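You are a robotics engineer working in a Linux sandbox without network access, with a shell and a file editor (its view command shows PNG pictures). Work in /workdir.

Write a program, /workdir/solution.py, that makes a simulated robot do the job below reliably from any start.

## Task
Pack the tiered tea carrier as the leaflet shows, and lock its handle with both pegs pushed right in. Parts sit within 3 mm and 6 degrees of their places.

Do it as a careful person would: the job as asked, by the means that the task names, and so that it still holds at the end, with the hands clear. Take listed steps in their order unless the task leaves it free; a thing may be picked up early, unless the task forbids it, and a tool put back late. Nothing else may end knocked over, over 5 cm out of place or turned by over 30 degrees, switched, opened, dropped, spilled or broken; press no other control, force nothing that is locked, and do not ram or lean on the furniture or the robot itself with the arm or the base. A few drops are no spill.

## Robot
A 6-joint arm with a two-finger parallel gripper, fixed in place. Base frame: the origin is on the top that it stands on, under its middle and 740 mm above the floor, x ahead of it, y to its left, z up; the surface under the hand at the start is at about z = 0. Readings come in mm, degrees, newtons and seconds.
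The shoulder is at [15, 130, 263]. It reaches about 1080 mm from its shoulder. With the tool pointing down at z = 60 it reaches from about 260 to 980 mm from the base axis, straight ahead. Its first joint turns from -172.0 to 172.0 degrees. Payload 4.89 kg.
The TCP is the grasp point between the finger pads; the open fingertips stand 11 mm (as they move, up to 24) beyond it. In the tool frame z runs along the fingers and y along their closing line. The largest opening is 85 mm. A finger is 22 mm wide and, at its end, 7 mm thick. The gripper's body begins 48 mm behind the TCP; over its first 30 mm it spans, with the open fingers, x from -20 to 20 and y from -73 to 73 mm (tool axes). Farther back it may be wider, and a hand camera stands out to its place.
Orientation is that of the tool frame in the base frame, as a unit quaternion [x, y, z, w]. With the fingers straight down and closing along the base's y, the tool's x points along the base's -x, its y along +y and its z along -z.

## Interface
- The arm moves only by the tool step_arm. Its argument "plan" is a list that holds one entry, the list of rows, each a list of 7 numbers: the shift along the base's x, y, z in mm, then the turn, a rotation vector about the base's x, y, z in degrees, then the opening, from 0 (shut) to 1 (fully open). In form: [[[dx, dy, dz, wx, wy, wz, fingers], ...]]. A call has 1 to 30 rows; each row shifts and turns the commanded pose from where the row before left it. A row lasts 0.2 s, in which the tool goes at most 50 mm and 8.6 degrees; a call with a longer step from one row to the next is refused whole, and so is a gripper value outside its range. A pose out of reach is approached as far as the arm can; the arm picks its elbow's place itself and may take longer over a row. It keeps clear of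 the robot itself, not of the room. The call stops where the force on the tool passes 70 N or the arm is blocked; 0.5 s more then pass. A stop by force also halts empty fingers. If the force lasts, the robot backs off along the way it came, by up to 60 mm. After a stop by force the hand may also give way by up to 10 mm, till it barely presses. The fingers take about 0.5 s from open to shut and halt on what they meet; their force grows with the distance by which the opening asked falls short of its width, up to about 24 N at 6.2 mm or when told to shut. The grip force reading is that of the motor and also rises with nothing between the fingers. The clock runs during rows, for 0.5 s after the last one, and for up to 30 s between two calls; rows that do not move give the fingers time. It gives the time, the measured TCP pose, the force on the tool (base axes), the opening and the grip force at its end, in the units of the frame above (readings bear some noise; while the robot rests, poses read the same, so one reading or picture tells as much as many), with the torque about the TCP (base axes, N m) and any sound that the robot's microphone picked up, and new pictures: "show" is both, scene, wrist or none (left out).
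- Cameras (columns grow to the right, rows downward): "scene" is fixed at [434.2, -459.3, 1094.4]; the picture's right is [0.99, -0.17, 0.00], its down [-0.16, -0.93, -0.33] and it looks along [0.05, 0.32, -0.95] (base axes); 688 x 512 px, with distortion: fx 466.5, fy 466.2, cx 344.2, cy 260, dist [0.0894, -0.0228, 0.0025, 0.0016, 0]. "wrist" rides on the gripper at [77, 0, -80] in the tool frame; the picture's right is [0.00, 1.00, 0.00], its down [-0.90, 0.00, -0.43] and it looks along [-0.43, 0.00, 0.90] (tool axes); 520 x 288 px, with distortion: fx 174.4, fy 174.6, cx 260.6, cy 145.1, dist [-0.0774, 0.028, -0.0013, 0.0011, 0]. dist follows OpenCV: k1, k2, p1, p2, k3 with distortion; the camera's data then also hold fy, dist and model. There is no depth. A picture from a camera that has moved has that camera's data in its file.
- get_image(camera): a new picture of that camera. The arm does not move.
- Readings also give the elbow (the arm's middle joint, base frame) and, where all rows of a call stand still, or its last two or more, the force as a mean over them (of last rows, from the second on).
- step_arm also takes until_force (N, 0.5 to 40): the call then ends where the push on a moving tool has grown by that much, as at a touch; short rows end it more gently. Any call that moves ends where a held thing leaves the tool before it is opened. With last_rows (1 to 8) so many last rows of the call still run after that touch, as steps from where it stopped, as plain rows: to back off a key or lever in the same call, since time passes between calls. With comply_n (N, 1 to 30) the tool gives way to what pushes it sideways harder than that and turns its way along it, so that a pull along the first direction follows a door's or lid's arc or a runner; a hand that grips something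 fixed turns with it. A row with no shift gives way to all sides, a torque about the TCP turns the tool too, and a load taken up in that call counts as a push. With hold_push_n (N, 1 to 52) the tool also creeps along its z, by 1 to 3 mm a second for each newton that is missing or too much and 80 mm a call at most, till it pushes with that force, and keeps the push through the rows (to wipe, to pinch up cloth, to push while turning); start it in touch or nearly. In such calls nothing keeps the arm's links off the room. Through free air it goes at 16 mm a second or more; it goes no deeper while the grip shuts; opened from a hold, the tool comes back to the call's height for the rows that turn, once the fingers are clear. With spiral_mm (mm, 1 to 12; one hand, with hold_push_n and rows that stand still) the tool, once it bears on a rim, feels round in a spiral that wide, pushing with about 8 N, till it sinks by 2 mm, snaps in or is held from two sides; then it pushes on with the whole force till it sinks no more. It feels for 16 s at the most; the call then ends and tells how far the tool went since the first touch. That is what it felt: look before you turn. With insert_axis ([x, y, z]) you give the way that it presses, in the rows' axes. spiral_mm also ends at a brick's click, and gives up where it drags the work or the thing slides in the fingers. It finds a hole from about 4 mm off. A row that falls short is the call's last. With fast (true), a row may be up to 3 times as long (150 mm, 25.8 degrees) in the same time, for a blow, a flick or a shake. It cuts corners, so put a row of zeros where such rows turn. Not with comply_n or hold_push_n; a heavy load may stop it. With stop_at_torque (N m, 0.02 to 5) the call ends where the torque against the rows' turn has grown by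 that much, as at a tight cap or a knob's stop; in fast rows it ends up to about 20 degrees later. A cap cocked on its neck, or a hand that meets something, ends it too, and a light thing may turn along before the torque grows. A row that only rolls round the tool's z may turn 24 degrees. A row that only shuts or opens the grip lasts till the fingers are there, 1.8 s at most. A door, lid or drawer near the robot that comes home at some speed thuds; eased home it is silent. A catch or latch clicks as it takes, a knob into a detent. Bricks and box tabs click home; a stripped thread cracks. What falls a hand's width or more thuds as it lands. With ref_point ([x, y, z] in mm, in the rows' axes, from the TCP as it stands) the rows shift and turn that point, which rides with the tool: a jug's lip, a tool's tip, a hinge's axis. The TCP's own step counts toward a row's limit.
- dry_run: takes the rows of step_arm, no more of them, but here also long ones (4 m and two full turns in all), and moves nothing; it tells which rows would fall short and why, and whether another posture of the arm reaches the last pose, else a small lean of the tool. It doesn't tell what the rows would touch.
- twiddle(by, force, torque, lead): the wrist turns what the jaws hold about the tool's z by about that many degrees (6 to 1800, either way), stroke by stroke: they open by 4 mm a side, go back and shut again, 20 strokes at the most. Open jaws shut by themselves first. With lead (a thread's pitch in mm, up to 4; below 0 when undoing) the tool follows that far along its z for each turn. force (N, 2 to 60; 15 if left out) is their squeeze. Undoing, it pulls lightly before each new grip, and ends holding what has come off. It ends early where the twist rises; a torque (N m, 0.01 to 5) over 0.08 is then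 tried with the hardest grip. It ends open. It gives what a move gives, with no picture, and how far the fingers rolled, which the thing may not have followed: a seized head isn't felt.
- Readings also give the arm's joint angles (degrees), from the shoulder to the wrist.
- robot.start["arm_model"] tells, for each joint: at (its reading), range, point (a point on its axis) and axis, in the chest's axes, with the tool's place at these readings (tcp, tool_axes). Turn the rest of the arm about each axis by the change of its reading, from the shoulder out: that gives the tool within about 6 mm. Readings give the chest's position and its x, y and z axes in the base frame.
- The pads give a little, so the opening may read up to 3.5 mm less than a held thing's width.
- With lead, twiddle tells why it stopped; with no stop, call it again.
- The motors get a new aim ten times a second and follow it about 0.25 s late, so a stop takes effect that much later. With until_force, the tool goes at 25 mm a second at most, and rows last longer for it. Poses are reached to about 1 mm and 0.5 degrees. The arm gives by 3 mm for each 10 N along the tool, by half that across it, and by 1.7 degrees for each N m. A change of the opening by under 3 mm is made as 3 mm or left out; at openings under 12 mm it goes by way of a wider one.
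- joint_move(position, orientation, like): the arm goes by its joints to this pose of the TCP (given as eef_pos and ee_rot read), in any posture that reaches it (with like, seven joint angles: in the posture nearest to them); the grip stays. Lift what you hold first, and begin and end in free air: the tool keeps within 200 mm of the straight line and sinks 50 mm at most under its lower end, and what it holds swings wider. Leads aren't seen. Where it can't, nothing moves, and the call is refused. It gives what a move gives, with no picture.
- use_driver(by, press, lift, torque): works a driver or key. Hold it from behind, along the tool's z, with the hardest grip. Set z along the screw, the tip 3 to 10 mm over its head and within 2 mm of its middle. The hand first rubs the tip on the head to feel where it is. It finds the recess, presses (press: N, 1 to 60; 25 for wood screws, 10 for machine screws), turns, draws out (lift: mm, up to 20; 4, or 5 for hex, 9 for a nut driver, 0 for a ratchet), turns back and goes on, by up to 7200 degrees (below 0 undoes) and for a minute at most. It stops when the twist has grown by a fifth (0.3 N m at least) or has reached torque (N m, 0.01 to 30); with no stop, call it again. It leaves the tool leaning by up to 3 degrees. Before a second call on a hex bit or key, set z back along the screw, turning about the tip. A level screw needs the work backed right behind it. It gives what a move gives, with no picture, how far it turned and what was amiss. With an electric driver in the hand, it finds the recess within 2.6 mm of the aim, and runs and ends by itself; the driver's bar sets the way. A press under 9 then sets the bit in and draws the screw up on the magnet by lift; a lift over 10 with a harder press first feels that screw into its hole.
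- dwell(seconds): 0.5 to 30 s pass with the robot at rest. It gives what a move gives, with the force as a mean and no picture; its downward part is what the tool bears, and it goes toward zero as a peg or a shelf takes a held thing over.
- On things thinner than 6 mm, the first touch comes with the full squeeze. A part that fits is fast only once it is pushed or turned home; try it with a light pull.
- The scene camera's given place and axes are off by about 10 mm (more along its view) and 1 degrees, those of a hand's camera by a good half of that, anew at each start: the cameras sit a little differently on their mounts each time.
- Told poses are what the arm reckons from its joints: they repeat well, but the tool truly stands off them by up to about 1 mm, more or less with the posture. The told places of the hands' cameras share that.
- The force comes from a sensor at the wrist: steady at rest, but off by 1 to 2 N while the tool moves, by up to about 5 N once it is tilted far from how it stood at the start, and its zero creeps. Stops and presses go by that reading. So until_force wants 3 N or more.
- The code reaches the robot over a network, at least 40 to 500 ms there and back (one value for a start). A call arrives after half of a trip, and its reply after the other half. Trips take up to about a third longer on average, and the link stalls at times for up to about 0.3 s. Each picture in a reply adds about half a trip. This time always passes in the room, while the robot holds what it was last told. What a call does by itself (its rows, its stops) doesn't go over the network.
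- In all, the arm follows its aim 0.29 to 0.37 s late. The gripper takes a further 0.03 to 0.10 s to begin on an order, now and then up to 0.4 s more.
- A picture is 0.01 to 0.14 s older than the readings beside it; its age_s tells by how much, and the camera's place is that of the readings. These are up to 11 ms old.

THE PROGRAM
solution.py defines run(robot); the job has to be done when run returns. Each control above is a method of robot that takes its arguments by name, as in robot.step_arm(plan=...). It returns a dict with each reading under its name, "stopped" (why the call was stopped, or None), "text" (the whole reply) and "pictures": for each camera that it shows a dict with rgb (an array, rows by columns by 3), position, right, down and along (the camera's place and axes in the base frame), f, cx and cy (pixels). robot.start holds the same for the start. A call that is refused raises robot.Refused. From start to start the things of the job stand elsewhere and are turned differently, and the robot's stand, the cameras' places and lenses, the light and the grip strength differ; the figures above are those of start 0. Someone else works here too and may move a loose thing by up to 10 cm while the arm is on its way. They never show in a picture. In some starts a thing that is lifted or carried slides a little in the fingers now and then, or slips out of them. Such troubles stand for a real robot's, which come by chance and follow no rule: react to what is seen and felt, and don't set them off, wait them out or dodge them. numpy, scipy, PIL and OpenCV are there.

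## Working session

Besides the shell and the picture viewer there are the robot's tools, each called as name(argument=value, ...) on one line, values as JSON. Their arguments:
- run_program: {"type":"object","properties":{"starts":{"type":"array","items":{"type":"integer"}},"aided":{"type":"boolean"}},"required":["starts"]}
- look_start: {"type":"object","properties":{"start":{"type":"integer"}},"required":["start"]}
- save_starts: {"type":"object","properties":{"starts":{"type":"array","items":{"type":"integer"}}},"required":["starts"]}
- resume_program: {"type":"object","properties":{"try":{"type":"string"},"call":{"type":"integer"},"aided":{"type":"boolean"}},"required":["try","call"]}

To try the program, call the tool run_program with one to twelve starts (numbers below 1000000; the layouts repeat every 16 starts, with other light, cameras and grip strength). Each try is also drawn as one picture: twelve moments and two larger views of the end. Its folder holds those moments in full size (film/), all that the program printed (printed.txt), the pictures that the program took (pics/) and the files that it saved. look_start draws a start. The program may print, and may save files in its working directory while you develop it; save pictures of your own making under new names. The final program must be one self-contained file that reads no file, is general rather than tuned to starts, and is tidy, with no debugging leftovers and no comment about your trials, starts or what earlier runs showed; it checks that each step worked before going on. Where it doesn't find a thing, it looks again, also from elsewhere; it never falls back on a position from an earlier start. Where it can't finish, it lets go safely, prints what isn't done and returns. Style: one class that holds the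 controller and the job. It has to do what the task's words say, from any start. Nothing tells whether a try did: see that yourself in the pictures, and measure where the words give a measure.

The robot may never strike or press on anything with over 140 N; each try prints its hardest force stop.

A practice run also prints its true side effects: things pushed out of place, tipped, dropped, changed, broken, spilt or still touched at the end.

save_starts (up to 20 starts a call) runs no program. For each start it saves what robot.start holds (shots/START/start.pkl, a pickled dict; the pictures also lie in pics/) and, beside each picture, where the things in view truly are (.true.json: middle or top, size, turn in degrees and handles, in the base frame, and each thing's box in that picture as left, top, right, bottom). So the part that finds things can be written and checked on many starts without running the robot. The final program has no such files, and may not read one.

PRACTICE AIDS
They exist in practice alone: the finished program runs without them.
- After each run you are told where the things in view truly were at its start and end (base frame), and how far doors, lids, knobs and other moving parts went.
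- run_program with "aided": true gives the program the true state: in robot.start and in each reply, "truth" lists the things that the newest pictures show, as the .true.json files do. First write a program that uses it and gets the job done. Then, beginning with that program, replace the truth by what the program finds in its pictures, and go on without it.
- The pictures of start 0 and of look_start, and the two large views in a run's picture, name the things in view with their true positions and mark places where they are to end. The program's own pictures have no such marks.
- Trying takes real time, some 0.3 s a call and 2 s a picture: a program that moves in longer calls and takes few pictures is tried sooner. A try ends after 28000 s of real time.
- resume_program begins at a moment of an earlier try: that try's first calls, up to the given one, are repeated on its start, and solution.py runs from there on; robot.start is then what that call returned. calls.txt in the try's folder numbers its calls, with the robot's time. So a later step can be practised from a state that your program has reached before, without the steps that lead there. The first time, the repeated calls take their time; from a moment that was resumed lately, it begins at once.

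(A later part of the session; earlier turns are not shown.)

run_program(starts=[16,17,19,20,22,24,25,28,30,31], aided=true)

```text
start 16: the program ran to its end; ended at 1019 s after 376 calls; force stops 0; side effects: tc high was dropped, not set down; tc low was dropped, not set down; tc lid was dropped, not set down; picture: runs/035_start16/film.png
truly, at the start (base frame, mm): carrier frame middle [523.0, -25.0, 84.0], turned 46.0 degrees; caddy tier middle [413.0, 185.0, 26.0], turned -90.0 degrees; green tea caddy middle [337.0, -29.0, 17.0], turned -76.0 degrees; yellow tea caddy middle [260.0, 300.0, 17.0], turned 5.0 degrees; cup tier middle [218.0, 104.0, 26.0], turned -40.0 degrees; tasting cup middle [729.0, -484.0, 17.0], turned 174.0 degrees; tasting cup middle [691.0, -370.0, 17.0], turned -94.0 degrees; tasting cup middle [798.0, -224.0, 17.0], turned 94.0 degrees; carrier lid middle [719.0, -125.0, 16.0], turned 136.0 degrees; carrier handle middle [317.0, -134.0, 26.0], turned 133.0 degrees; locking peg middle [458.0, -195.0, 10.0], turned 52.0 degrees; locking peg middle [533.0, -195.0, 10.0], turned -171.0 degrees
truly, at the end (base frame, mm): carrier frame middle [524.0, -25.0, 84.0], turned 46.0 degrees; caddy tier middle [523.0, -25.0, 39.0], turned 46.0 degrees; cup tier middle [524.0, -24.0, 85.0], turned 46.0 degrees; carrier lid middle [523.0, -25.0, 121.0], turned -134.0 degrees; carrier handle middle [712.0, -110.0, 15.0], turned 31.0 degrees; locking peg middle [458.0, -195.0, 10.0], turned 52.0 degrees; locking peg middle [533.0, -195.0, 10.0], turned -171.0 degrees; tea carrier leaflet middle [850.0, 45.0, 133.0], turned -49.0 degrees
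Not done, because there is no room for the handle. Still to be packed: handle, peg, peg.

start 17: the program ran to its end; ended at 1310 s after 467 calls; force stops 0; side effects: tc handle was dropped, not set down; tc low was dropped, not set down; picture: runs/035_start17/film.png
truly, at the start (base frame, mm): carrier frame middle [527.0, 391.0, 84.0], turned 30.0 degrees; caddy tier middle [240.0, 387.0, 26.0], turned 86.0 degrees; green tea caddy middle [-42.0, 260.0, 17.0], turned 18.0 degrees; yellow tea caddy middle [30.0, 341.0, 17.0], turned -4.0 degrees; cup tier middle [157.0, 185.0, 26.0], turned -25.0 degrees; tasting cup middle [773.0, 336.0, 17.0], turned -111.0 degrees; tasting cup middle [925.0, 361.0, 17.0], turned -128.0 degrees; tasting cup middle [825.0, 417.0, 17.0], turned 147.0 degrees; carrier lid middle [689.0, 97.0, 16.0], turned -67.0 degrees; carrier handle middle [420.0, 154.0, 26.0], turned -149.0 degrees; locking peg middle [704.0, 324.0, 10.0], turned -111.0 degrees; locking peg middle [710.0, 247.0, 10.0], turned -104.0 degrees
truly, at the end (base frame, mm): carrier frame middle [527.0, 392.0, 84.0], turned 30.0 degrees; caddy tier middle [527.0, 393.0, 39.0], turned 30.0 degrees; cup tier middle [527.0, 392.0, 85.0], turned 30.0 degrees; carrier lid middle [527.0, 392.0, 121.0], turned -150.0 degrees; carrier handle middle [527.0, 393.0, 165.0], turned -150.0 degrees; locking peg middle [450.0, 348.0, 161.0], turned -150.0 degrees; locking peg middle [603.0, 437.0, 161.0], turned 30.0 degrees; tea carrier leaflet middle [716.0, 623.0, 133.0], turned 4.0 degrees

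start 19: the program ran to its end; ended at 1305 s after 535 calls; force stops 0; side effects: tc low was dropped, not set down; tc handle was dropped, not set down; tc lid was dropped, not set down; tc high was dropped, not set down; picture: runs/035_start19/film.png
truly, at the start (base frame, mm): carrier frame middle [483.0, 305.0, 84.0], turned 133.0 degrees; caddy tier middle [251.0, 415.0, 26.0], turned -170.0 degrees; green tea caddy middle [-31.0, 213.0, 17.0], turned -30.0 degrees; yellow tea caddy middle [6.0, 314.0, 17.0], turned -121.0 degrees; cup tier middle [237.0, 195.0, 26.0], turned -30.0 degrees; tasting cup middle [677.0, 467.0, 17.0], turned 163.0 degrees; tasting cup middle [893.0, 194.0, 17.0], turned -128.0 degrees; tasting cup middle [686.0, 56.0, 17.0], turned 2.0 degrees; carrier lid middle [902.0, 412.0, 16.0], turned 141.0 degrees; carrier handle middle [524.0, 101.0, 26.0], turned -5.0 degrees; locking peg middle [718.0, 378.0, 10.0], turned -27.0 degrees; locking peg middle [813.0, 231.0, 10.0], turned 99.0 degrees
truly, at the end (base frame, mm): carrier frame middle [481.0, 307.0, 84.0], turned 133.0 degrees; caddy tier middle [481.0, 307.0, 39.0], turned 133.0 degrees; cup tier middle [481.0, 307.0, 85.0], turned -47.0 degrees; carrier lid middle [481.0, 308.0, 121.0], turned -47.0 degrees; carrier handle middle [482.0, 307.0, 165.0], turned 133.0 degrees; locking peg middle [542.0, 242.0, 161.0], turned -47.0 degrees; locking peg middle [421.0, 372.0, 161.0], turned 133.0 degrees

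start 20: the program ran to its end; ended at 1217 s after 460 calls; force stops 0; side effects: tc high was dropped, not set down; tc lid was dropped, not set down; tc handle was dropped, not set down; tc low was dropped, not set down; picture: runs/035_start20/film.png
truly, at the start (base frame, mm): carrier frame middle [543.0, 62.0, 84.0], turned 145.0 degrees; caddy tier middle [351.0, 172.0, 26.0], turned -109.0 degrees; green tea caddy middle [231.0, 262.0, 17.0], turned -46.0 degrees; yellow tea caddy middle [196.0, 378.0, 17.0], turned -78.0 degrees; cup tier middle [248.0, -25.0, 26.0], turned -29.0 degrees; tasting cup middle [639.0, -411.0, 17.0], turned -139.0 degrees; tasting cup middle [766.0, -393.0, 17.0], turned -90.0 degrees; tasting cup middle [824.0, -341.0, 17.0], turned 43.0 degrees; carrier lid middle [685.0, -106.0, 16.0], turned 85.0 degrees; carrier handle middle [389.0, -279.0, 26.0], turned 127.0 degrees; locking peg middle [554.0, -251.0, 10.0], turned 178.0 degrees; locking peg middle [617.0, -335.0, 10.0], turned -8.0 degrees
truly, at the end (base frame, mm): carrier frame middle [539.0, 64.0, 84.0], turned 147.0 degrees; caddy tier middle [539.0, 64.0, 39.0], turned 147.0 degrees; cup tier middle [539.0, 64.0, 85.0], turned 147.0 degrees; carrier lid middle [539.0, 64.0, 121.0], turned 146.0 degrees; carrier handle middle [539.0, 64.0, 165.0], turned 147.0 degrees; locking peg middle [614.0, 17.0, 161.0], turned -33.0 degrees; locking peg middle [464.0, 112.0, 161.0], turned 147.0 degrees

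start 22: the program ran to its end; ended at 3241 s after 970 calls; force stops 0; side effects: tc low was dropped, not set down; tc lid was dropped, not set down; tc high was dropped, not set down; picture: runs/035_start22/film.png
truly, at the start (base frame, mm): carrier frame middle [473.0, 367.0, 84.0], turned 83.0 degrees; caddy tier middle [244.0, 446.0, 26.0], turned -174.0 degrees; green tea caddy middle [124.0, 200.0, 17.0], turned 142.0 degrees; yellow tea caddy middle [67.0, 375.0, 17.0], turned -99.0 degrees; cup tier middle [279.0, 215.0, 26.0], turned -14.0 degrees; tasting cup middle [894.0, 280.0, 17.0], turned 61.0 degrees; tasting cup middle [949.0, 419.0, 17.0], turned 121.0 degrees; tasting cup middle [704.0, 191.0, 17.0], turned -18.0 degrees; carrier lid middle [736.0, 363.0, 16.0], turned -156.0 degrees; carrier handle middle [568.0, 154.0, 26.0], turned 137.0 degrees; locking peg middle [596.0, 396.0, 10.0], turned -76.0 degrees; locking peg middle [786.0, 241.0, 10.0], turned -86.0 degrees
truly, at the end (base frame, mm): carrier frame middle [474.0, 367.0, 84.0], turned 83.0 degrees; caddy tier middle [474.0, 368.0, 39.0], turned 83.0 degrees; cup tier middle [473.0, 368.0, 85.0], turned 83.0 degrees; tasting cup middle [468.0, 321.0, 84.0], turned -166.0 degrees; tasting cup middle [479.0, 415.0, 84.0], turned -152.0 degrees; tasting cup middle [474.0, 369.0, 84.0], turned -140.0 degrees; carrier lid middle [737.0, 419.0, 16.0], turned 91.0 degrees; carrier handle middle [568.0, 154.0, 26.0], turned 137.0 degrees; locking peg middle [596.0, 396.0, 10.0], turned -76.0 degrees; locking peg middle [786.0, 241.0, 10.0], turned -86.0 degrees; tea carrier leaflet middle [805.0, 638.0, 133.0], turned -5.0 degrees
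Not done, because the lid can't be found. Still to be packed: lid, handle, peg, peg.

start 24: the program ran to its end; ended at 2865 s after 828 calls; force stops 0; side effects: tc lid was dropped, not set down; tc high was dropped, not set down; tc low was dropped, not set down; picture: runs/035_start24/film.png
truly, at the start (base frame, mm): carrier frame middle [497.0, 329.0, 84.0], turned -140.0 degrees; caddy tier middle [210.0, 520.0, 26.0], turned -119.0 degrees; green tea caddy middle [60.0, 343.0, 17.0], turned -7.0 degrees; yellow tea caddy middle [61.0, 465.0, 17.0], turned -73.0 degrees; cup tier middle [229.0, 228.0, 26.0], turned -23.0 degrees; tasting cup middle [812.0, 147.0, 17.0], turned -125.0 degrees; tasting cup middle [880.0, 295.0, 17.0], turned 162.0 degrees; tasting cup middle [563.0, 69.0, 17.0], turned -153.0 degrees; carrier lid middle [718.0, 331.0, 16.0], turned -93.0 degrees; carrier handle middle [391.0, 74.0, 26.0], turned 12.0 degrees; locking peg middle [624.0, 192.0, 10.0], turned -174.0 degrees; locking peg middle [736.0, 133.0, 10.0], turned -61.0 degrees; tea carrier leaflet middle [629.0, 627.0, 133.0], turned -3.0 degrees
truly, at the end (base frame, mm): carrier frame middle [446.0, 402.0, 84.0], turned -140.0 degrees; caddy tier middle [447.0, 402.0, 39.0], turned -140.0 degrees; cup tier middle [446.0, 403.0, 85.0], turned 40.0 degrees; tasting cup middle [410.0, 373.0, 84.0], turned -155.0 degrees; tasting cup middle [481.0, 433.0, 84.0], turned 132.0 degrees; tasting cup middle [446.0, 403.0, 84.0], turned -93.0 degrees; carrier lid middle [646.0, 322.0, 16.0], turned -56.0 degrees; carrier handle middle [391.0, 74.0, 26.0], turned 12.0 degrees; locking peg middle [624.0, 192.0, 10.0], turned -174.0 degrees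; locking peg middle [736.0, 133.0, 10.0], turned -61.0 degrees; tea carrier leaflet middle [629.0, 627.0, 133.0], turned -3.0 degrees
Not done, because there is no way to hold the lid. Still to be packed: lid, handle, peg, peg.

start 25: the program ran to its end; ended at 337 s after 86 calls; force stops 0; side effects: none; picture: runs/035_start25/film.png
truly, at the start (base frame, mm): carrier frame middle [701.0, -173.0, 84.0], turned -54.0 degrees; caddy tier middle [566.0, 44.0, 26.0], turned -12.0 degrees; yellow tea caddy middle [422.0, 186.0, 17.0], turned 63.0 degrees; cup tier middle [249.0, -52.0, 26.0], turned -27.0 degrees; tasting cup middle [500.0, -305.0, 17.0], turned 56.0 degrees; tasting cup middle [913.0, -482.0, 17.0], turned 102.0 degrees; tasting cup middle [548.0, -468.0, 17.0], turned 17.0 degrees; carrier lid middle [828.0, -355.0, 16.0], turned -124.0 degrees; carrier handle middle [376.0, -377.0, 26.0], turned 151.0 degrees; locking peg middle [550.0, -189.0, 10.0], turned -132.0 degrees; locking peg middle [653.0, -470.0, 10.0], turned 22.0 degrees; tea carrier leaflet middle [950.0, -112.0, 133.0], turned -43.0 degrees
truly, at the end (base frame, mm): carrier frame middle [680.0, -244.0, 84.0], turned -52.0 degrees; caddy tier middle [664.0, -72.0, 34.0], turned -27.0 degrees; green tea caddy middle [289.0, 133.0, 17.0], turned -165.0 degrees; yellow tea caddy middle [422.0, 186.0, 17.0], turned 63.0 degrees; cup tier middle [249.0, -52.0, 26.0], turned -27.0 degrees; tasting cup middle [500.0, -305.0, 17.0], turned 56.0 degrees; tasting cup middle [913.0, -482.0, 17.0], turned 102.0 degrees; tasting cup middle [548.0, -468.0, 17.0], turned 17.0 degrees; carrier lid middle [828.0, -355.0, 16.0], turned -124.0 degrees; carrier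 handle middle [376.0, -377.0, 26.0], turned 151.0 degrees; locking peg middle [550.0, -189.0, 10.0], turned -132.0 degrees; locking peg middle [653.0, -470.0, 10.0], turned 22.0 degrees
Not done, because there is no room for the caddy tier. Still to be packed: caddy tier, green caddy, yellow caddy, cup tier, cup, cup, cup, lid, handle, peg, peg.

start 28: the program ran to its end; ended at 4649 s after 1467 calls; force stops 0; side effects: tc lid was dropped, not set down; tc low was dropped, not set down; tc high was dropped, not set down; picture: runs/035_start28/film.png
truly, at the start (base frame, mm): carrier frame middle [428.0, -41.0, 84.0], turned -26.0 degrees; caddy tier middle [473.0, 290.0, 26.0], turned -118.0 degrees; green tea caddy middle [129.0, 190.0, 17.0], turned -134.0 degrees; yellow tea caddy middle [262.0, 321.0, 17.0], turned 43.0 degrees; cup tier middle [256.0, 94.0, 26.0], turned -32.0 degrees; tasting cup middle [636.0, -320.0, 17.0], turned 27.0 degrees; tasting cup middle [791.0, -181.0, 17.0], turned -87.0 degrees; tasting cup middle [802.0, -339.0, 17.0], turned -3.0 degrees; carrier lid middle [647.0, -101.0, 16.0], turned 49.0 degrees; carrier handle middle [298.0, -189.0, 26.0], turned -14.0 degrees; locking peg middle [422.0, -270.0, 10.0], turned 56.0 degrees; locking peg middle [698.0, -238.0, 10.0], turned 156.0 degrees
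truly, at the end (base frame, mm): carrier frame middle [428.0, -42.0, 84.0], turned -26.0 degrees; caddy tier middle [428.0, -43.0, 39.0], turned 154.0 degrees; cup tier middle [429.0, -42.0, 85.0], turned -27.0 degrees; carrier lid middle [699.0, -242.0, 16.0], turned 99.0 degrees; carrier handle middle [298.0, -189.0, 26.0], turned -14.0 degrees; locking peg middle [422.0, -270.0, 10.0], turned 56.0 degrees; tea carrier leaflet middle [851.0, 7.0, 133.0], turned -48.0 degrees
Not done, because the lid can't be taken up. Still to be packed: lid, handle, peg, peg.

start 30: the program ran to its end; ended at 935 s after 357 calls; force stops 0; side effects: tc lid was dropped, not set down; tc low was dropped, not set down; tc handle was dropped, not set down; tc high was dropped, not set down; picture: runs/035_start30/film.png
truly, at the start (base frame, mm): carrier frame middle [514.0, 9.0, 84.0], turned -160.0 degrees; caddy tier middle [400.0, 208.0, 26.0], turned -9.0 degrees; green tea caddy middle [241.0, -113.0, 17.0], turned -2.0 degrees; yellow tea caddy middle [228.0, 290.0, 17.0], turned 164.0 degrees; cup tier middle [231.0, 77.0, 26.0], turned -51.0 degrees; tasting cup middle [816.0, -241.0, 17.0], turned -61.0 degrees; tasting cup middle [705.0, -436.0, 17.0], turned -153.0 degrees; tasting cup middle [842.0, -436.0, 17.0], turned 40.0 degrees; carrier lid middle [660.0, -127.0, 16.0], turned -158.0 degrees; carrier handle middle [329.0, -205.0, 26.0], turned 38.0 degrees; locking peg middle [412.0, -312.0, 10.0], turned 104.0 degrees; locking peg middle [566.0, -401.0, 10.0], turned -167.0 degrees
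truly, at the end (base frame, mm): carrier frame middle [514.0, 8.0, 84.0], turned -159.0 degrees; caddy tier middle [514.0, 8.0, 39.0], turned 21.0 degrees; cup tier middle [513.0, 8.0, 85.0], turned 20.0 degrees; carrier lid middle [514.0, 8.0, 121.0], turned -160.0 degrees; carrier handle middle [560.0, -208.0, 15.0], turned 100.0 degrees; locking peg middle [412.0, -312.0, 10.0], turned 104.0 degrees; locking peg middle [566.0, -401.0, 10.0], turned -167.0 degrees
Not done, because there is no room for the handle. Still to be packed: handle, peg, peg.

start 31: the program ran to its end; ended at 1076 s after 358 calls; force stops 0; side effects: tc low was dropped, not set down; tc lid was dropped, not set down; tc high was dropped, not set down; picture: runs/035_start31/film.png
truly, at the start (base frame, mm): carrier frame middle [434.0, 298.0, 84.0], turned -34.0 degrees; caddy tier middle [197.0, 303.0, 26.0], turned -3.0 degrees; green tea caddy middle [0.0, 160.0, 17.0], turned -102.0 degrees; yellow tea caddy middle [163.0, 418.0, 17.0], turned 12.0 degrees; cup tier middle [202.0, 102.0, 26.0], turned -10.0 degrees; tasting cup middle [600.0, 36.0, 17.0], turned 164.0 degrees; tasting cup middle [949.0, 106.0, 17.0], turned 38.0 degrees; tasting cup middle [538.0, 443.0, 17.0], turned 176.0 degrees; carrier lid middle [737.0, 256.0, 16.0], turned -162.0 degrees; carrier handle middle [428.0, 46.0, 26.0], turned 2.0 degrees; locking peg middle [590.0, 198.0, 10.0], turned -137.0 degrees; locking peg middle [844.0, 102.0, 10.0], turned 151.0 degrees; tea carrier leaflet middle [616.0, 593.0, 133.0], turned -3.0 degrees
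truly, at the end (base frame, mm): carrier frame middle [436.0, 304.0, 84.0], turned -37.0 degrees; caddy tier middle [436.0, 304.0, 39.0], turned -37.0 degrees; cup tier middle [436.0, 304.0, 85.0], turned 143.0 degrees; carrier lid middle [436.0, 304.0, 121.0], turned 142.0 degrees; carrier handle middle [292.0, 212.0, 15.0], turned 137.0 degrees; locking peg middle [590.0, 198.0, 10.0], turned -137.0 degrees; locking peg middle [844.0, 102.0, 10.0], turned 151.0 degrees; tea carrier leaflet middle [616.0, 593.0, 133.0], turned -3.0 degrees
Not done, because there is no room for the handle. Still to be packed: handle, peg, peg.
```

```bash
cd /workdir; ls; ls dev; wc -l src/*; cat build.sh; cat dev/resume.txt
```

```text
build.sh
dev
pics
runs
shots
solution.py
src
start0
v
base.py
crop.py
data.py
drops.py
dry.pkl
ed.py
ex1.py
ex2.py
ex3.py
ex4.py
fake.py
fit1.pkl
fit2.pkl
fitdim.py
hook.py
hook_big.py
hook_drop.py
hook_dropdata.py
hook_resume.py
hook_seat.py
hook_tilt.py
kin.py
lay.py
models.py
mont.py
mounts.pkl
p1.py
p2.py
p3.py
resume.txt
sol_014.py
src_014
src_017
src_020
src_024
src_027
src_034
sum.sh
sv.py
t1.py
t10.py
t11.py
t12.py
t13.py
t14.py
t15.py
t16.py
t17.py
t18.py
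t19.py
t2.py
t20.py
t21.py
t22.py
t23.py
t24.py
t25.py
t26.py
t27.py
t28.py
t29.py
t3.py
t30.py
t31.py
t32.py
t33.py
t34.py
t35.py
t36.py
t37.py
t38.py
t39.py
t4.py
t40.py
t41.py
t42.py
t43.py
t44.py
t45.py
t46.py
t47.py
t48.py
t49.py
t5.py
t50.py
t51.py
t52.py
t6.py
t7.py
t8.py
t9.py
tail.py
vt.py
    83 src/a_geom.py
   227 src/b_shapes.py
   516 src/c_vision.py
   292 src/d_arm.py
   783 src/e_job.py
  1901 total
#!/bin/bash
cd /workdir
cat src/a_geom.py src/b_shapes.py src/c_vision.py src/d_arm.py src/e_job.py > solution.py
[ "$1" = dev ] && cat dev/tail.py >> solution.py
python3 -c "import ast;ast.parse(open('solution.py').read())"
028_start16,55,caddy tier
028_start18,305,handle
028_start19,55,caddy tier
028_start23,639,lid
028_start26,214,lid
028_start27,316,handle
022_start52,109,cup tier
```

```bash
cd /workdir; sed -n 1,420p src/e_job.py
```

```text
# ---------------------------------------------------------------- the job

OPEN = 85.0
WHOLE_TABLE = np.array([SHOULDER[0], 0, 0]), 1100
SURE, LIKELY, CONFIRMED, LYING_THERE = 0.55, 0.36, 0.28, 0.55
IN_FINGERS, SLIDING = (1.5, 1.5, 0.01, 0.01, 0.01, 1.5), (0.5, 0.5, 4, 0.01, 0.01, 3)
TRIES = 8
OVER_POSTS = 192
UP = np.array([0, 0, 1.0])


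def new_part(kind):
    """lie: how it lies, which is its kind while it is upright; T: its pose, if known; last: where it was last;
    grips: the ways to hold it that were last chosen from; misses: tool poses at which taking it has failed;
    seat: its pose in the frame, once it is packed."""
    return SimpleNamespace(kind=kind, lie=kind, shape=SHAPES[kind], T=None, last=None, fallen=False, grips=None, misses=[], seat=None)


def lay(part, lie, T):
    part.lie, part.shape, part.T = lie, SHAPES[lie], T


def is_big(part):
    return part.shape.period == 180


def is_ready(part):
    """Whether a part can go straight to its seat: upright, and if it is small, on the table."""
    return part.lie == part.kind and (is_big(part) or part.T[2, 3] < 2)


def mislay(part, place):
    """Note that a part has fallen somewhere near a place."""
    lay(part, part.kind, None)
    part.last, part.fallen = place * [1, 1, 0], True


class Packer:
    def __init__(self, robot):
        self.robot = robot
        self.reply = robot.start
        self.opening = OPEN
        self.mount = CAMERA_MOUNT
        self.table = None
        self.outline = None
        self.leaflet = None
        self.room = []
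        self.frame = new_part("frame")
        self.frame.seat = np.eye(4)
        self.parts = [self.frame] + [new_part(kind) for kind, _ in STEPS]
        self.held = None

    # ------------------------------------------------------------ moving

    def tool(self):
        T = pose(*self.reply["eef_pos"])
        T[:3, :3] = Rotation.from_quat(self.reply["ee_rot"]).as_matrix()
        return T

    def rows(self, path):
        path = np.concatenate([self.tool()[None], path])
        turn = Rotation.from_matrix(path[1:, :3, :3] @ np.swapaxes(path[:-1, :3, :3], 1, 2)).as_rotvec(degrees=True)
        return np.c_[np.diff(path[:, :3, 3], axis=0), turn, np.full(len(turn), self.opening / OPEN)].tolist()

    def step(self, path, show="none", **options):
        """Go along tool poses. Tells whether something stopped the arm."""
        rows = self.rows(path)
        while rows:
            self.reply = self.robot.step_arm(plan=[rows[:30]], show="none" if rows[30:] else show, **options)
            rows = rows[30:]
            if self.held and self.reply["opening"] < self.held.part.grips.width * 0.7 - 2.5:
                self.lose()
            if self.reply["stopped"]:
                return True
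        return False

    def lose(self):
        """Note that the held part has slipped out. Right over its seat, it has most likely fallen into it."""
        part, T, self.held = self.held.part, self.tool() @ self.held.T, None
        mislay(part, T[:3, 3])
        target = self.target(*self.next_step())
        if part.kind != "peg" and gap(T, target) < 25:
            part.T = nearest_turn(part.shape.period, target, T)
        raise RuntimeError(f"the {part.kind} slipped out of the fingers")

    def move(self, path, **options):
        if self.step(path, **options):
            raise RuntimeError(f"the arm was stopped ({self.reply['stopped']})")
        if np.linalg.norm(self.tool()[:3, 3] - path[-1][:3, 3]) > 6:
            raise RuntimeError("the arm fell short")

    def straight(self, goal, pace):
        return line(self.tool(), goal, pace)

    def grip(self, opening, show="none"):
        self.opening = opening
        self.step([self.tool()], show)

    def in_reach(self, path):
        every = len(path) // 29 + 1
        return "would fall short" not in self.robot.dry_run(plan=[self.rows(path[::-every][::-1])])

    def obstacles(self, close=None, without=None):
        """Everything known to stand on the table. The hand may come close to the carrier and to one more part."""
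        return self.room + [(part.shape.boxes, part.T, 0.3 if part is close or part.seat is not None else 5)
                            for part in self.parts if part.T is not None and part is not without]

    def outfit(self):
        """The fingers' opening, the obstacles and the load, as the checks of a path take them."""
        if not self.held:
            return self.opening, self.obstacles(), None
        part = self.held.part
        others = self.obstacles(without=part)
        return part.grips.width, others, (part.shape.boxes, self.held.T, others)

    def way_to(self, goals):
        """The number of the first of these tool poses that has a clear way, and that way."""
        for number, goal in enumerate(goals):
            path = route(self.tool(), goal, *self.outfit(), 30 if self.held else 42)
            if path is not None and self.in_reach(path):
                return number, path
        raise RuntimeError("there is no clear way")

    # ------------------------------------------------------------ looking

    def snap(self, path, **options):
        """A picture from the hand, at rest after a move."""
        self.move([*path, path[-1]], show="wrist", **options)
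        return self.last_view()

    def last_view(self):
        picture, tool = self.reply["pictures"]["wrist"], pose(*self.reply["eef_pos"])
        tool[:3, :3] = (camera_pose(picture) @ inv(CAMERA_MOUNT))[:3, :3]
        view = make_view(picture, tool @ self.mount)
        view.tool = tool
        mask_hand(view, self.reply["opening"], 9 if self.mount is CAMERA_MOUNT else 4)
        view.table = table_tone(view) if self.table is None else self.table
        return view

    def overview(self):
        picture = self.robot.get_image(camera="scene")["pictures"]["scene"]
        view = make_view(picture, camera_pose(picture))
        view.table = table_tone(view)
        return view

    def look_at(self, point, distance, yaw=None, slant=np.eye(4)):
        """A picture of a point from about above it, or at a slant, with the camera towards yaw as far as can be."""
        now = polar(self.tool())[3]
        goals, costs = [], []
        for turn, lean, farther in itertools.product(range(-180, 180, 20), (-12, -27, 3, 18, -42), (0, 60, 130)):
            T = pose(*point) @ slant @ hand_pose(0, 0, 0, (now if yaw is None else yaw) + turn, lean)
            goals.append(T @ pose(pitch=-13) @ pose(z=-distance - farther) @ pose(pitch=13) @ pose(*-CAMERA_MOUNT[:3, 3]))
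            costs.append(abs(turn) / (150 if yaw is None else 30) + ((lean + 12) / 20) ** 2 + farther / 50)
        self.opening = OPEN
        costs = costs + 3 * crowding(clearances(np.array(goals), *self.outfit()) - 8)
        for boxes, place, _ in self.obstacles():
            costs += 3 * blocked((inv(place) @ goals @ CAMERA_MOUNT)[:, :3, 3], carry(inv(place), point[None])[0], boxes, 0)
        return self.snap(self.way_to(cheapest(goals, costs, 8))[1])

    def look_round(self, point, distance, slant, sides):
        """Slanting pictures of a point from those of some sides that the hand can get to."""
        views = []
        for side in polar(self.tool())[3] + np.array(sides):
            self.attempt(lambda: views.append(self.look_at(point, distance, None, pose(yaw=side, pitch=slant) @ pose(yaw=-side))))
        return views

    def survey(self):
        """Pictures of the whole table from high up, all round the middle of the scene camera's view."""
        camera = camera_pose(self.robot.start["pictures"]["scene"])
        middle = polar(camera @ pose(z=-camera[2, 3] / camera[2, 2]))[0]
        views = []
        for aside, radius, height, turn in ((-35, 480, 380, 180), (0, 500, 380, 180), (35, 460, 380, 180),
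                                            (45, 400, 340, 90), (5, 400, 340, 45), (-40, 400, 340, 20)):
            goals = from_polar([(bearing, radius + farther, height, bearing + turn, -10, 0)
                                for bearing in middle + aside * np.array([1, 0.7, 0.4, 0]) for farther in (0, 60, 120)])
            views.append(self.snap(self.way_to(goals[clearances(goals, OPEN, []).min(1) > 5])[1]))
        return views

    def learn_mount(self, views, known):
        """Calibrate the hand's camera on big parts; known: their kinds and rough poses."""
        fits = []
        for kind, T in known:
            shape, matches = SHAPES[kind], []
            for view in (view for view in views if shown(shape, T, view) > 0.6):
                starts = [T] + [nearest_turn(180, near, T) for near in search(shape, view, T[:3, 3], 24, 1)]
                fit = max((fit_edges(shape, start, [view]) for start in starts), key=lambda fit: fit.share)
                matches += fit.matches if fit.share > 0.55 else []
            if len(matches) > 1:
                fits.append(SimpleNamespace(shape=shape, T=T, matches=matches))
        self.mount = calibrate(fits, views, self.mount)

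    def on_table(self, point, margin=-15):
        return cv2.pointPolygonTest(self.outline, (float(point[0]), float(point[1])), True) > margin

    def is_free(self, kind, T):
        """Whether a part could stand there, with all else that is known."""
        others = [(boxes, place, 0) for boxes, place, _ in self.obstacles()] + [(PLATE, np.eye(4), 0)]
        boxes = SHAPES[kind].boxes
        return self.on_table(T[:3, 3]) and body_gaps(T[None], boxes if kind == "frame" or T[2, 3] > 2 else hull(boxes), others).min() > -6

    def rate(self, part, T, views):
        """Judge a guess at where a part stands, minding what its neighbours hide."""
        return judge(part.kind, T, views, [(other.shape.boxes, other.T) for other in self.parts
                                           if other is not part and other.T is not None and gap(other.T, T) < 260])

    def seek(self, parts, views, centre, radius):
        """Look for parts that are alike and stand on the table."""
        kind, fits = parts[0].kind, []
        for view in [*views, None]:
            for T in search(SHAPES[kind], view, centre, radius, 4) if view else ():
                if self.is_free(kind, T) and all(gap(T, fit.T) > 8 for fit in fits if fit.quality > LIKELY):
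                    fits.append(self.rate(parts[0], T, views))
            for fit in sorted(fits, key=lambda fit: -fit.quality):
                if fit.quality > (SURE if view else LIKELY) and self.is_free(kind, fit.T):
                    parts.pop().T = fit.T
                    if not parts:
                        return

    def seek_all(self, views):
        for kind in KINDS:
            if missing := [part for part in self.parts if part.kind == kind and part.T is None]:
                self.seek(missing, views, *WHOLE_TABLE)

    def mind_leaflet(self, views, centre, radius):
        """Look for the leaflet, so as to keep clear of it and of the wall behind it. Tells whether it was seen."""
        leaflet = find_leaflet(views, centre, radius)
        if leaflet is not None:
            self.leaflet, self.room = leaflet, [(LEAFLET[0], leaflet @ LEAFLET[1], 14), (BEHIND_LEAFLET, leaflet, 14)]
        return leaflet is not None

    def take_stock(self):
        """Find the leaflet and every part, and calibrate the hand's camera on the way."""
        views = self.survey()
        self.table = np.median([view.table for view in views], axis=0)
        for view in views:
            view.table = self.table
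        rough = [(kind, best_guess(kind, views, *WHOLE_TABLE)) for kind in ("frame", "caddy tier", "lid", "handle")]
        self.learn_mount(views, [(kind, T) for kind, T in rough if T is not None])
        scene = self.overview()
        self.outline = table_outline(views + [scene])
        if not self.mind_leaflet([scene], WHOLE_TABLE[0], 1300):
            self.mind_leaflet(views, WHOLE_TABLE[0], 1300)
        self.seek_all(views)
        if self.room:
            self.attempt(lambda: views.append(self.look_at((self.leaflet @ pose(y=-130))[:3, 3], 380)))
            self.mind_leaflet(views, self.leaflet[:3, 3], 80)
        if self.frame.T is None:
            self.hunt(self.frame)
        bearing = polar(self.frame.T)[0]
        views += [self.look_at(self.frame.T[:3, 3] + 40 * UP, 260, bearing + turn) for turn in (30, 120, 210, 300)]
        self.learn_mount(views, [(part.kind, part.T) for part in self.parts if part.T is not None and is_big(part)])
        for part in self.parts:
            if part.T is not None:
                part.T = judge(part.kind, part.T, views).T
        self.seek_all(views)

    def surroundings(self, without):
        """The table's outline, and the lumps of all that is known but one part, in the base frame, the small things first."""
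        others = sorted((part for part in self.parts if part is not without and part.T is not None), key=lambda part: part.shape.size)
        leaflet = [carry(self.leaflet, LEAFLET_TILES)] if self.room else []
        return SimpleNamespace(outline=self.outline, things=[carry(part.T, part.shape.lumps) for part in others] + leaflet)

    def examine(self, part, spot, views, again=True):
        """Look closely at a spot from three sides. Tells whether the part lies there, and if so notes how.
        A big part that is only half made out gets a second look, where it seems to be."""
        before, part.T = part.T, level_pose(part.shape, spot, 0)
        closer = self.look_round(spot, 100 + 1.7 * part.shape.size, 35, (0, 120, 240))
        part.T, fit = before, find_lie(part.kind, views + closer, self.surroundings(part), spot)
        shape = SHAPES[fit.lie]
        if fit.rating < LYING_THERE + 0.07 * is_big(part):
            return again and is_big(part) and fit.rating > 0.42 and self.examine(part, middle_of(shape, fit.T), views, False)
        if min(carry(fit.T, shape.lumps)[..., 2].min(), body_gaps(fit.T[None], shape.boxes, self.obstacles(without=part)).min()) > 9:
            return False
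        leans = is_big(part) and tilt_of(fit.T) > 2
        lay(part, fit.lie, fit.T if leans else levelled(shape, fit.T))
        return True

    def look_for(self, part, place):
        """Look for a part round a place. One that has fallen may lie in any way, also on another part."""
        views = [self.look_at(place, 330)]
        self.seek([part], views, place, 320)
        kind, seat = self.next_step()
        if part.T is None and part.fallen and part.kind == kind != "peg":
            self.seek([part], views, self.frame.T[:3, 3] + seat[2, 3] * UP, 50)
        if part.T is None or (part.fallen and not is_big(part) and part.T[2, 3] < 2):
            views += self.look_round(place, 330, 20, (90, -90))
            known = self.surroundings(part)
            spots = locate(part.shape, [make_mask(part.kind, view, known) for view in views], known, place, 300, 3)
            if part.fallen and is_big(part) and gap(pose(*place), self.frame.T) < 100:
                spots = [self.frame.T[:3, 3] + (seat[2, 3] + 25 + part.shape.middle[2]) * UP] + spots
            any(self.examine(part, spot, views[:1]) for spot in spots if self.on_table(spot))

    def hunt(self, part):
        """Look for a part where it was last, then where the scene camera hints at it, then all over the table."""
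        def places():
            if part.last is not None:
                yield part.last
            for T in search(SHAPES[part.kind], self.overview(), *WHOLE_TABLE, 6):
                if self.is_free(part.kind, T):
                    yield T[:3, 3]
            for place in lattice(*[range(-1050, 1051, 300)] * 2, [0]):
                if self.on_table(place, 60) and np.linalg.norm(place) > 300:
                    yield place

        for place in places():
            self.attempt(partial(self.look_for, part, place))
            if part.T is not None:
                return
        raise RuntimeError(f"the {part.kind} can't be found")

    def track(self, part, views):
        """Measure a loose part anew; it may have been moved. Tells whether it still lies about as it did."""
        before = part.T
        if part.lie != part.kind:
            middle = middle_of(part.shape, before)
            mask = close_up(make_mask(part.kind, views[-1], self.surroundings(part)), middle, 2 * part.shape.size)
            edges = fit_edges(SHAPES[part.kind], before @ own_frame(part.lie), views, (0.5,) * 6)
            if overlap(part.shape, before, [mask]) < 0.45 and edges.share < 0.5:
                mislay(part, middle)
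            return part.T is not None
        fits = [self.rate(part, before, views)]
        if fits[0].quality < SURE:
            fits += [self.rate(part, T, views) for T in search(part.shape, views[-1], before[:3, 3], 18, 2)]
        fit = max(fits, key=lambda fit: fit.quality)
        if fit.quality > (CONFIRMED if is_ready(part) else CONFIRMED / 2):
            part.T = nearest_turn(part.shape.period, fit.T, before)
        else:
            part.T, part.last = None, before[:3, 3] * [1, 1, 0]
            self.seek([part], views[-1:], part.last, 130)
        return part.T is not None and gap(part.T, before) < 12 and abs(wrap(yaw_of(part.T) - yaw_of(before))) < 12

    def look_again(self):
        """After a mishap, measure anew the loose parts below the empty hand: one may have been knocked or moved."""
        below = self.tool()
        near = [part for part in self.parts if part.seat is None and part.T is not None and is_ready(part) and gap(part.T, below) < 200]
        if near and not self.held:
            views = [self.look_at(below[:3, 3] * [1, 1, 0], 330)]
            for part in near:
                self.track(part, views)
            for part in near:
                if part.T is None:
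                    self.look_for(part, part.last)

    def packed(self):
        return [part for part in self.parts if part.seat is not None]

    def next_step(self):
        return STEPS[len(self.packed()) - 1]

    def carrier(self):
        """The frame and all that is packed in it, as one shape."""
        return joined([(part.shape, part.seat) for part in self.packed()])

    def set_frame(self, T):
        for part in self.packed():
            part.T = T @ part.seat

    def track_carrier(self, view, screens=()):
        """Measure the carrier anew; it may have been nudged or moved. Tells whether the picture confirms a pose."""
        carrier, before = self.carrier(), self.frame.T
        fit = fit_edges(carrier, before, [view], (1, 1, 0.3, 0.05, 0.05, 0.5), screens=screens)
        if fit.share < 0.6 and fit.count > 40:
            starts = [before @ pose(*shift) for shift in lattice((-16, -8, 0, 8, 16), (-4, 4), [0])]
            starts += search_edges(carrier, before, view, screens, 8)
            other = max((fit_edges(carrier, T, [view], screens=screens) for T in starts), key=lambda fit: fit.share * min(fit.count, 120))
            if other.share > fit.share + 0.12 and other.count > max(40, 0.6 * min(fit.count, 120)):
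                fit = other
        if fit.share > 0.45:
            self.set_frame(fit.T)
        return fit.share > 0.45 and fit.count > 40

    def track_held(self, view):
        """Measure how a big held part has slid down or turned in the fingers. A small one is only felt."""
        held, screens = self.held, [(self.carrier().boxes, self.frame.T)]
        if held.seen is None:
            return
        before = view.tool @ held.seen
        fits = [fit_edges(held.part.shape, before @ pose(z=-slide, yaw=turn), [view], SLIDING, 2.5, screens)
                for slide in (0, 3, 6) for turn in ((0, -4, 4, -8, 8) if held.part.kind == "lid" else (0,))]
        fit = max(fits, key=lambda fit: fit.share + 0.1 * (fit is fits[0]))
        if fit.share < 0.28:
            self.get_clear()
            self.put_back()
            raise RuntimeError(f"the {held.part.kind} has slid too far in the fingers")
        if fit.share > 0.45:
            moved = inv(before) @ fit.T
            slip = pose(z=moved[2, 3], yaw=yaw_of(moved))
            held.T, held.seen = held.T @ slip, held.seen @ slip

    # ------------------------------------------------------------ taking a part

    def way_in(self, grasp, part):
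        """The pose from which the open hand looks at a part and goes straight for it."""
        for hover in (grasp @ pose(z=-85), shifted(grasp @ pose(z=-40), 45 * UP), shifted(grasp, 80 * UP), grasp @ pose(z=-55)):
            if clearances(line(grasp, hover, 10, True), part.grips.wide, self.obstacles(part)).min() > 0:
                return hover
        return None

    def put_costs(self, part, puts):
        """How well the hand fits at these tool poses, and on the way down to them, with the fingers eased."""
        opening, others, flat = part.grips.width + 9, self.obstacles(without=part), puts.reshape(-1, 4, 4)
        gaps = np.min([clearances(shifted(flat, lift * UP), opening, others) for lift in (0, 25, 60, 110)], axis=0)
        return crowding(gaps).reshape(puts.shape[:-2])

    def choose_grasp(self, part, grips, targets):
        """The best of these ways to hold a part that suits both its place and one of the targets, or None."""
        part.grips, sides, others = grips, part.T @ turns(part.shape.period), self.obstacles(without=part)
        takes = sides[:, None] @ grips.poses
        puts = self.put_costs(part, targets[:, None] @ grips.poses)
        costs = crowding(clearances(takes.reshape(-1, 4, 4), grips.wide, self.obstacles(part))).reshape(len(sides), -1)
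        costs += puts.min(0) + grips.costs + 0.15 * (1 - takes[..., :3, 0] @ self.tool()[:3, 0])
        costs += sum(2 * np.exp(-(((takes - miss) / [0.4, 0.4, 0.4, 30]) ** 2).sum((2, 3))) for miss in part.misses)
        for side, i in cheapest(list(np.ndindex(costs.shape)), costs.ravel(), 20):
            grasp = takes[side, i]
            hover = self.way_in(grasp, part)
            shifts = None if hover is None else way_out(grasp, 45, grips.width, others, (part.shape.boxes, inv(grips.poses[i]), others))
            path = None if shifts is None else route(self.tool(), hover, grips.wide, self.obstacles(), None, 42)
            if path is not None and self.in_reach(np.r_[path, [grasp], [shifted(grasp, shift) for shift in shifts]]):
```

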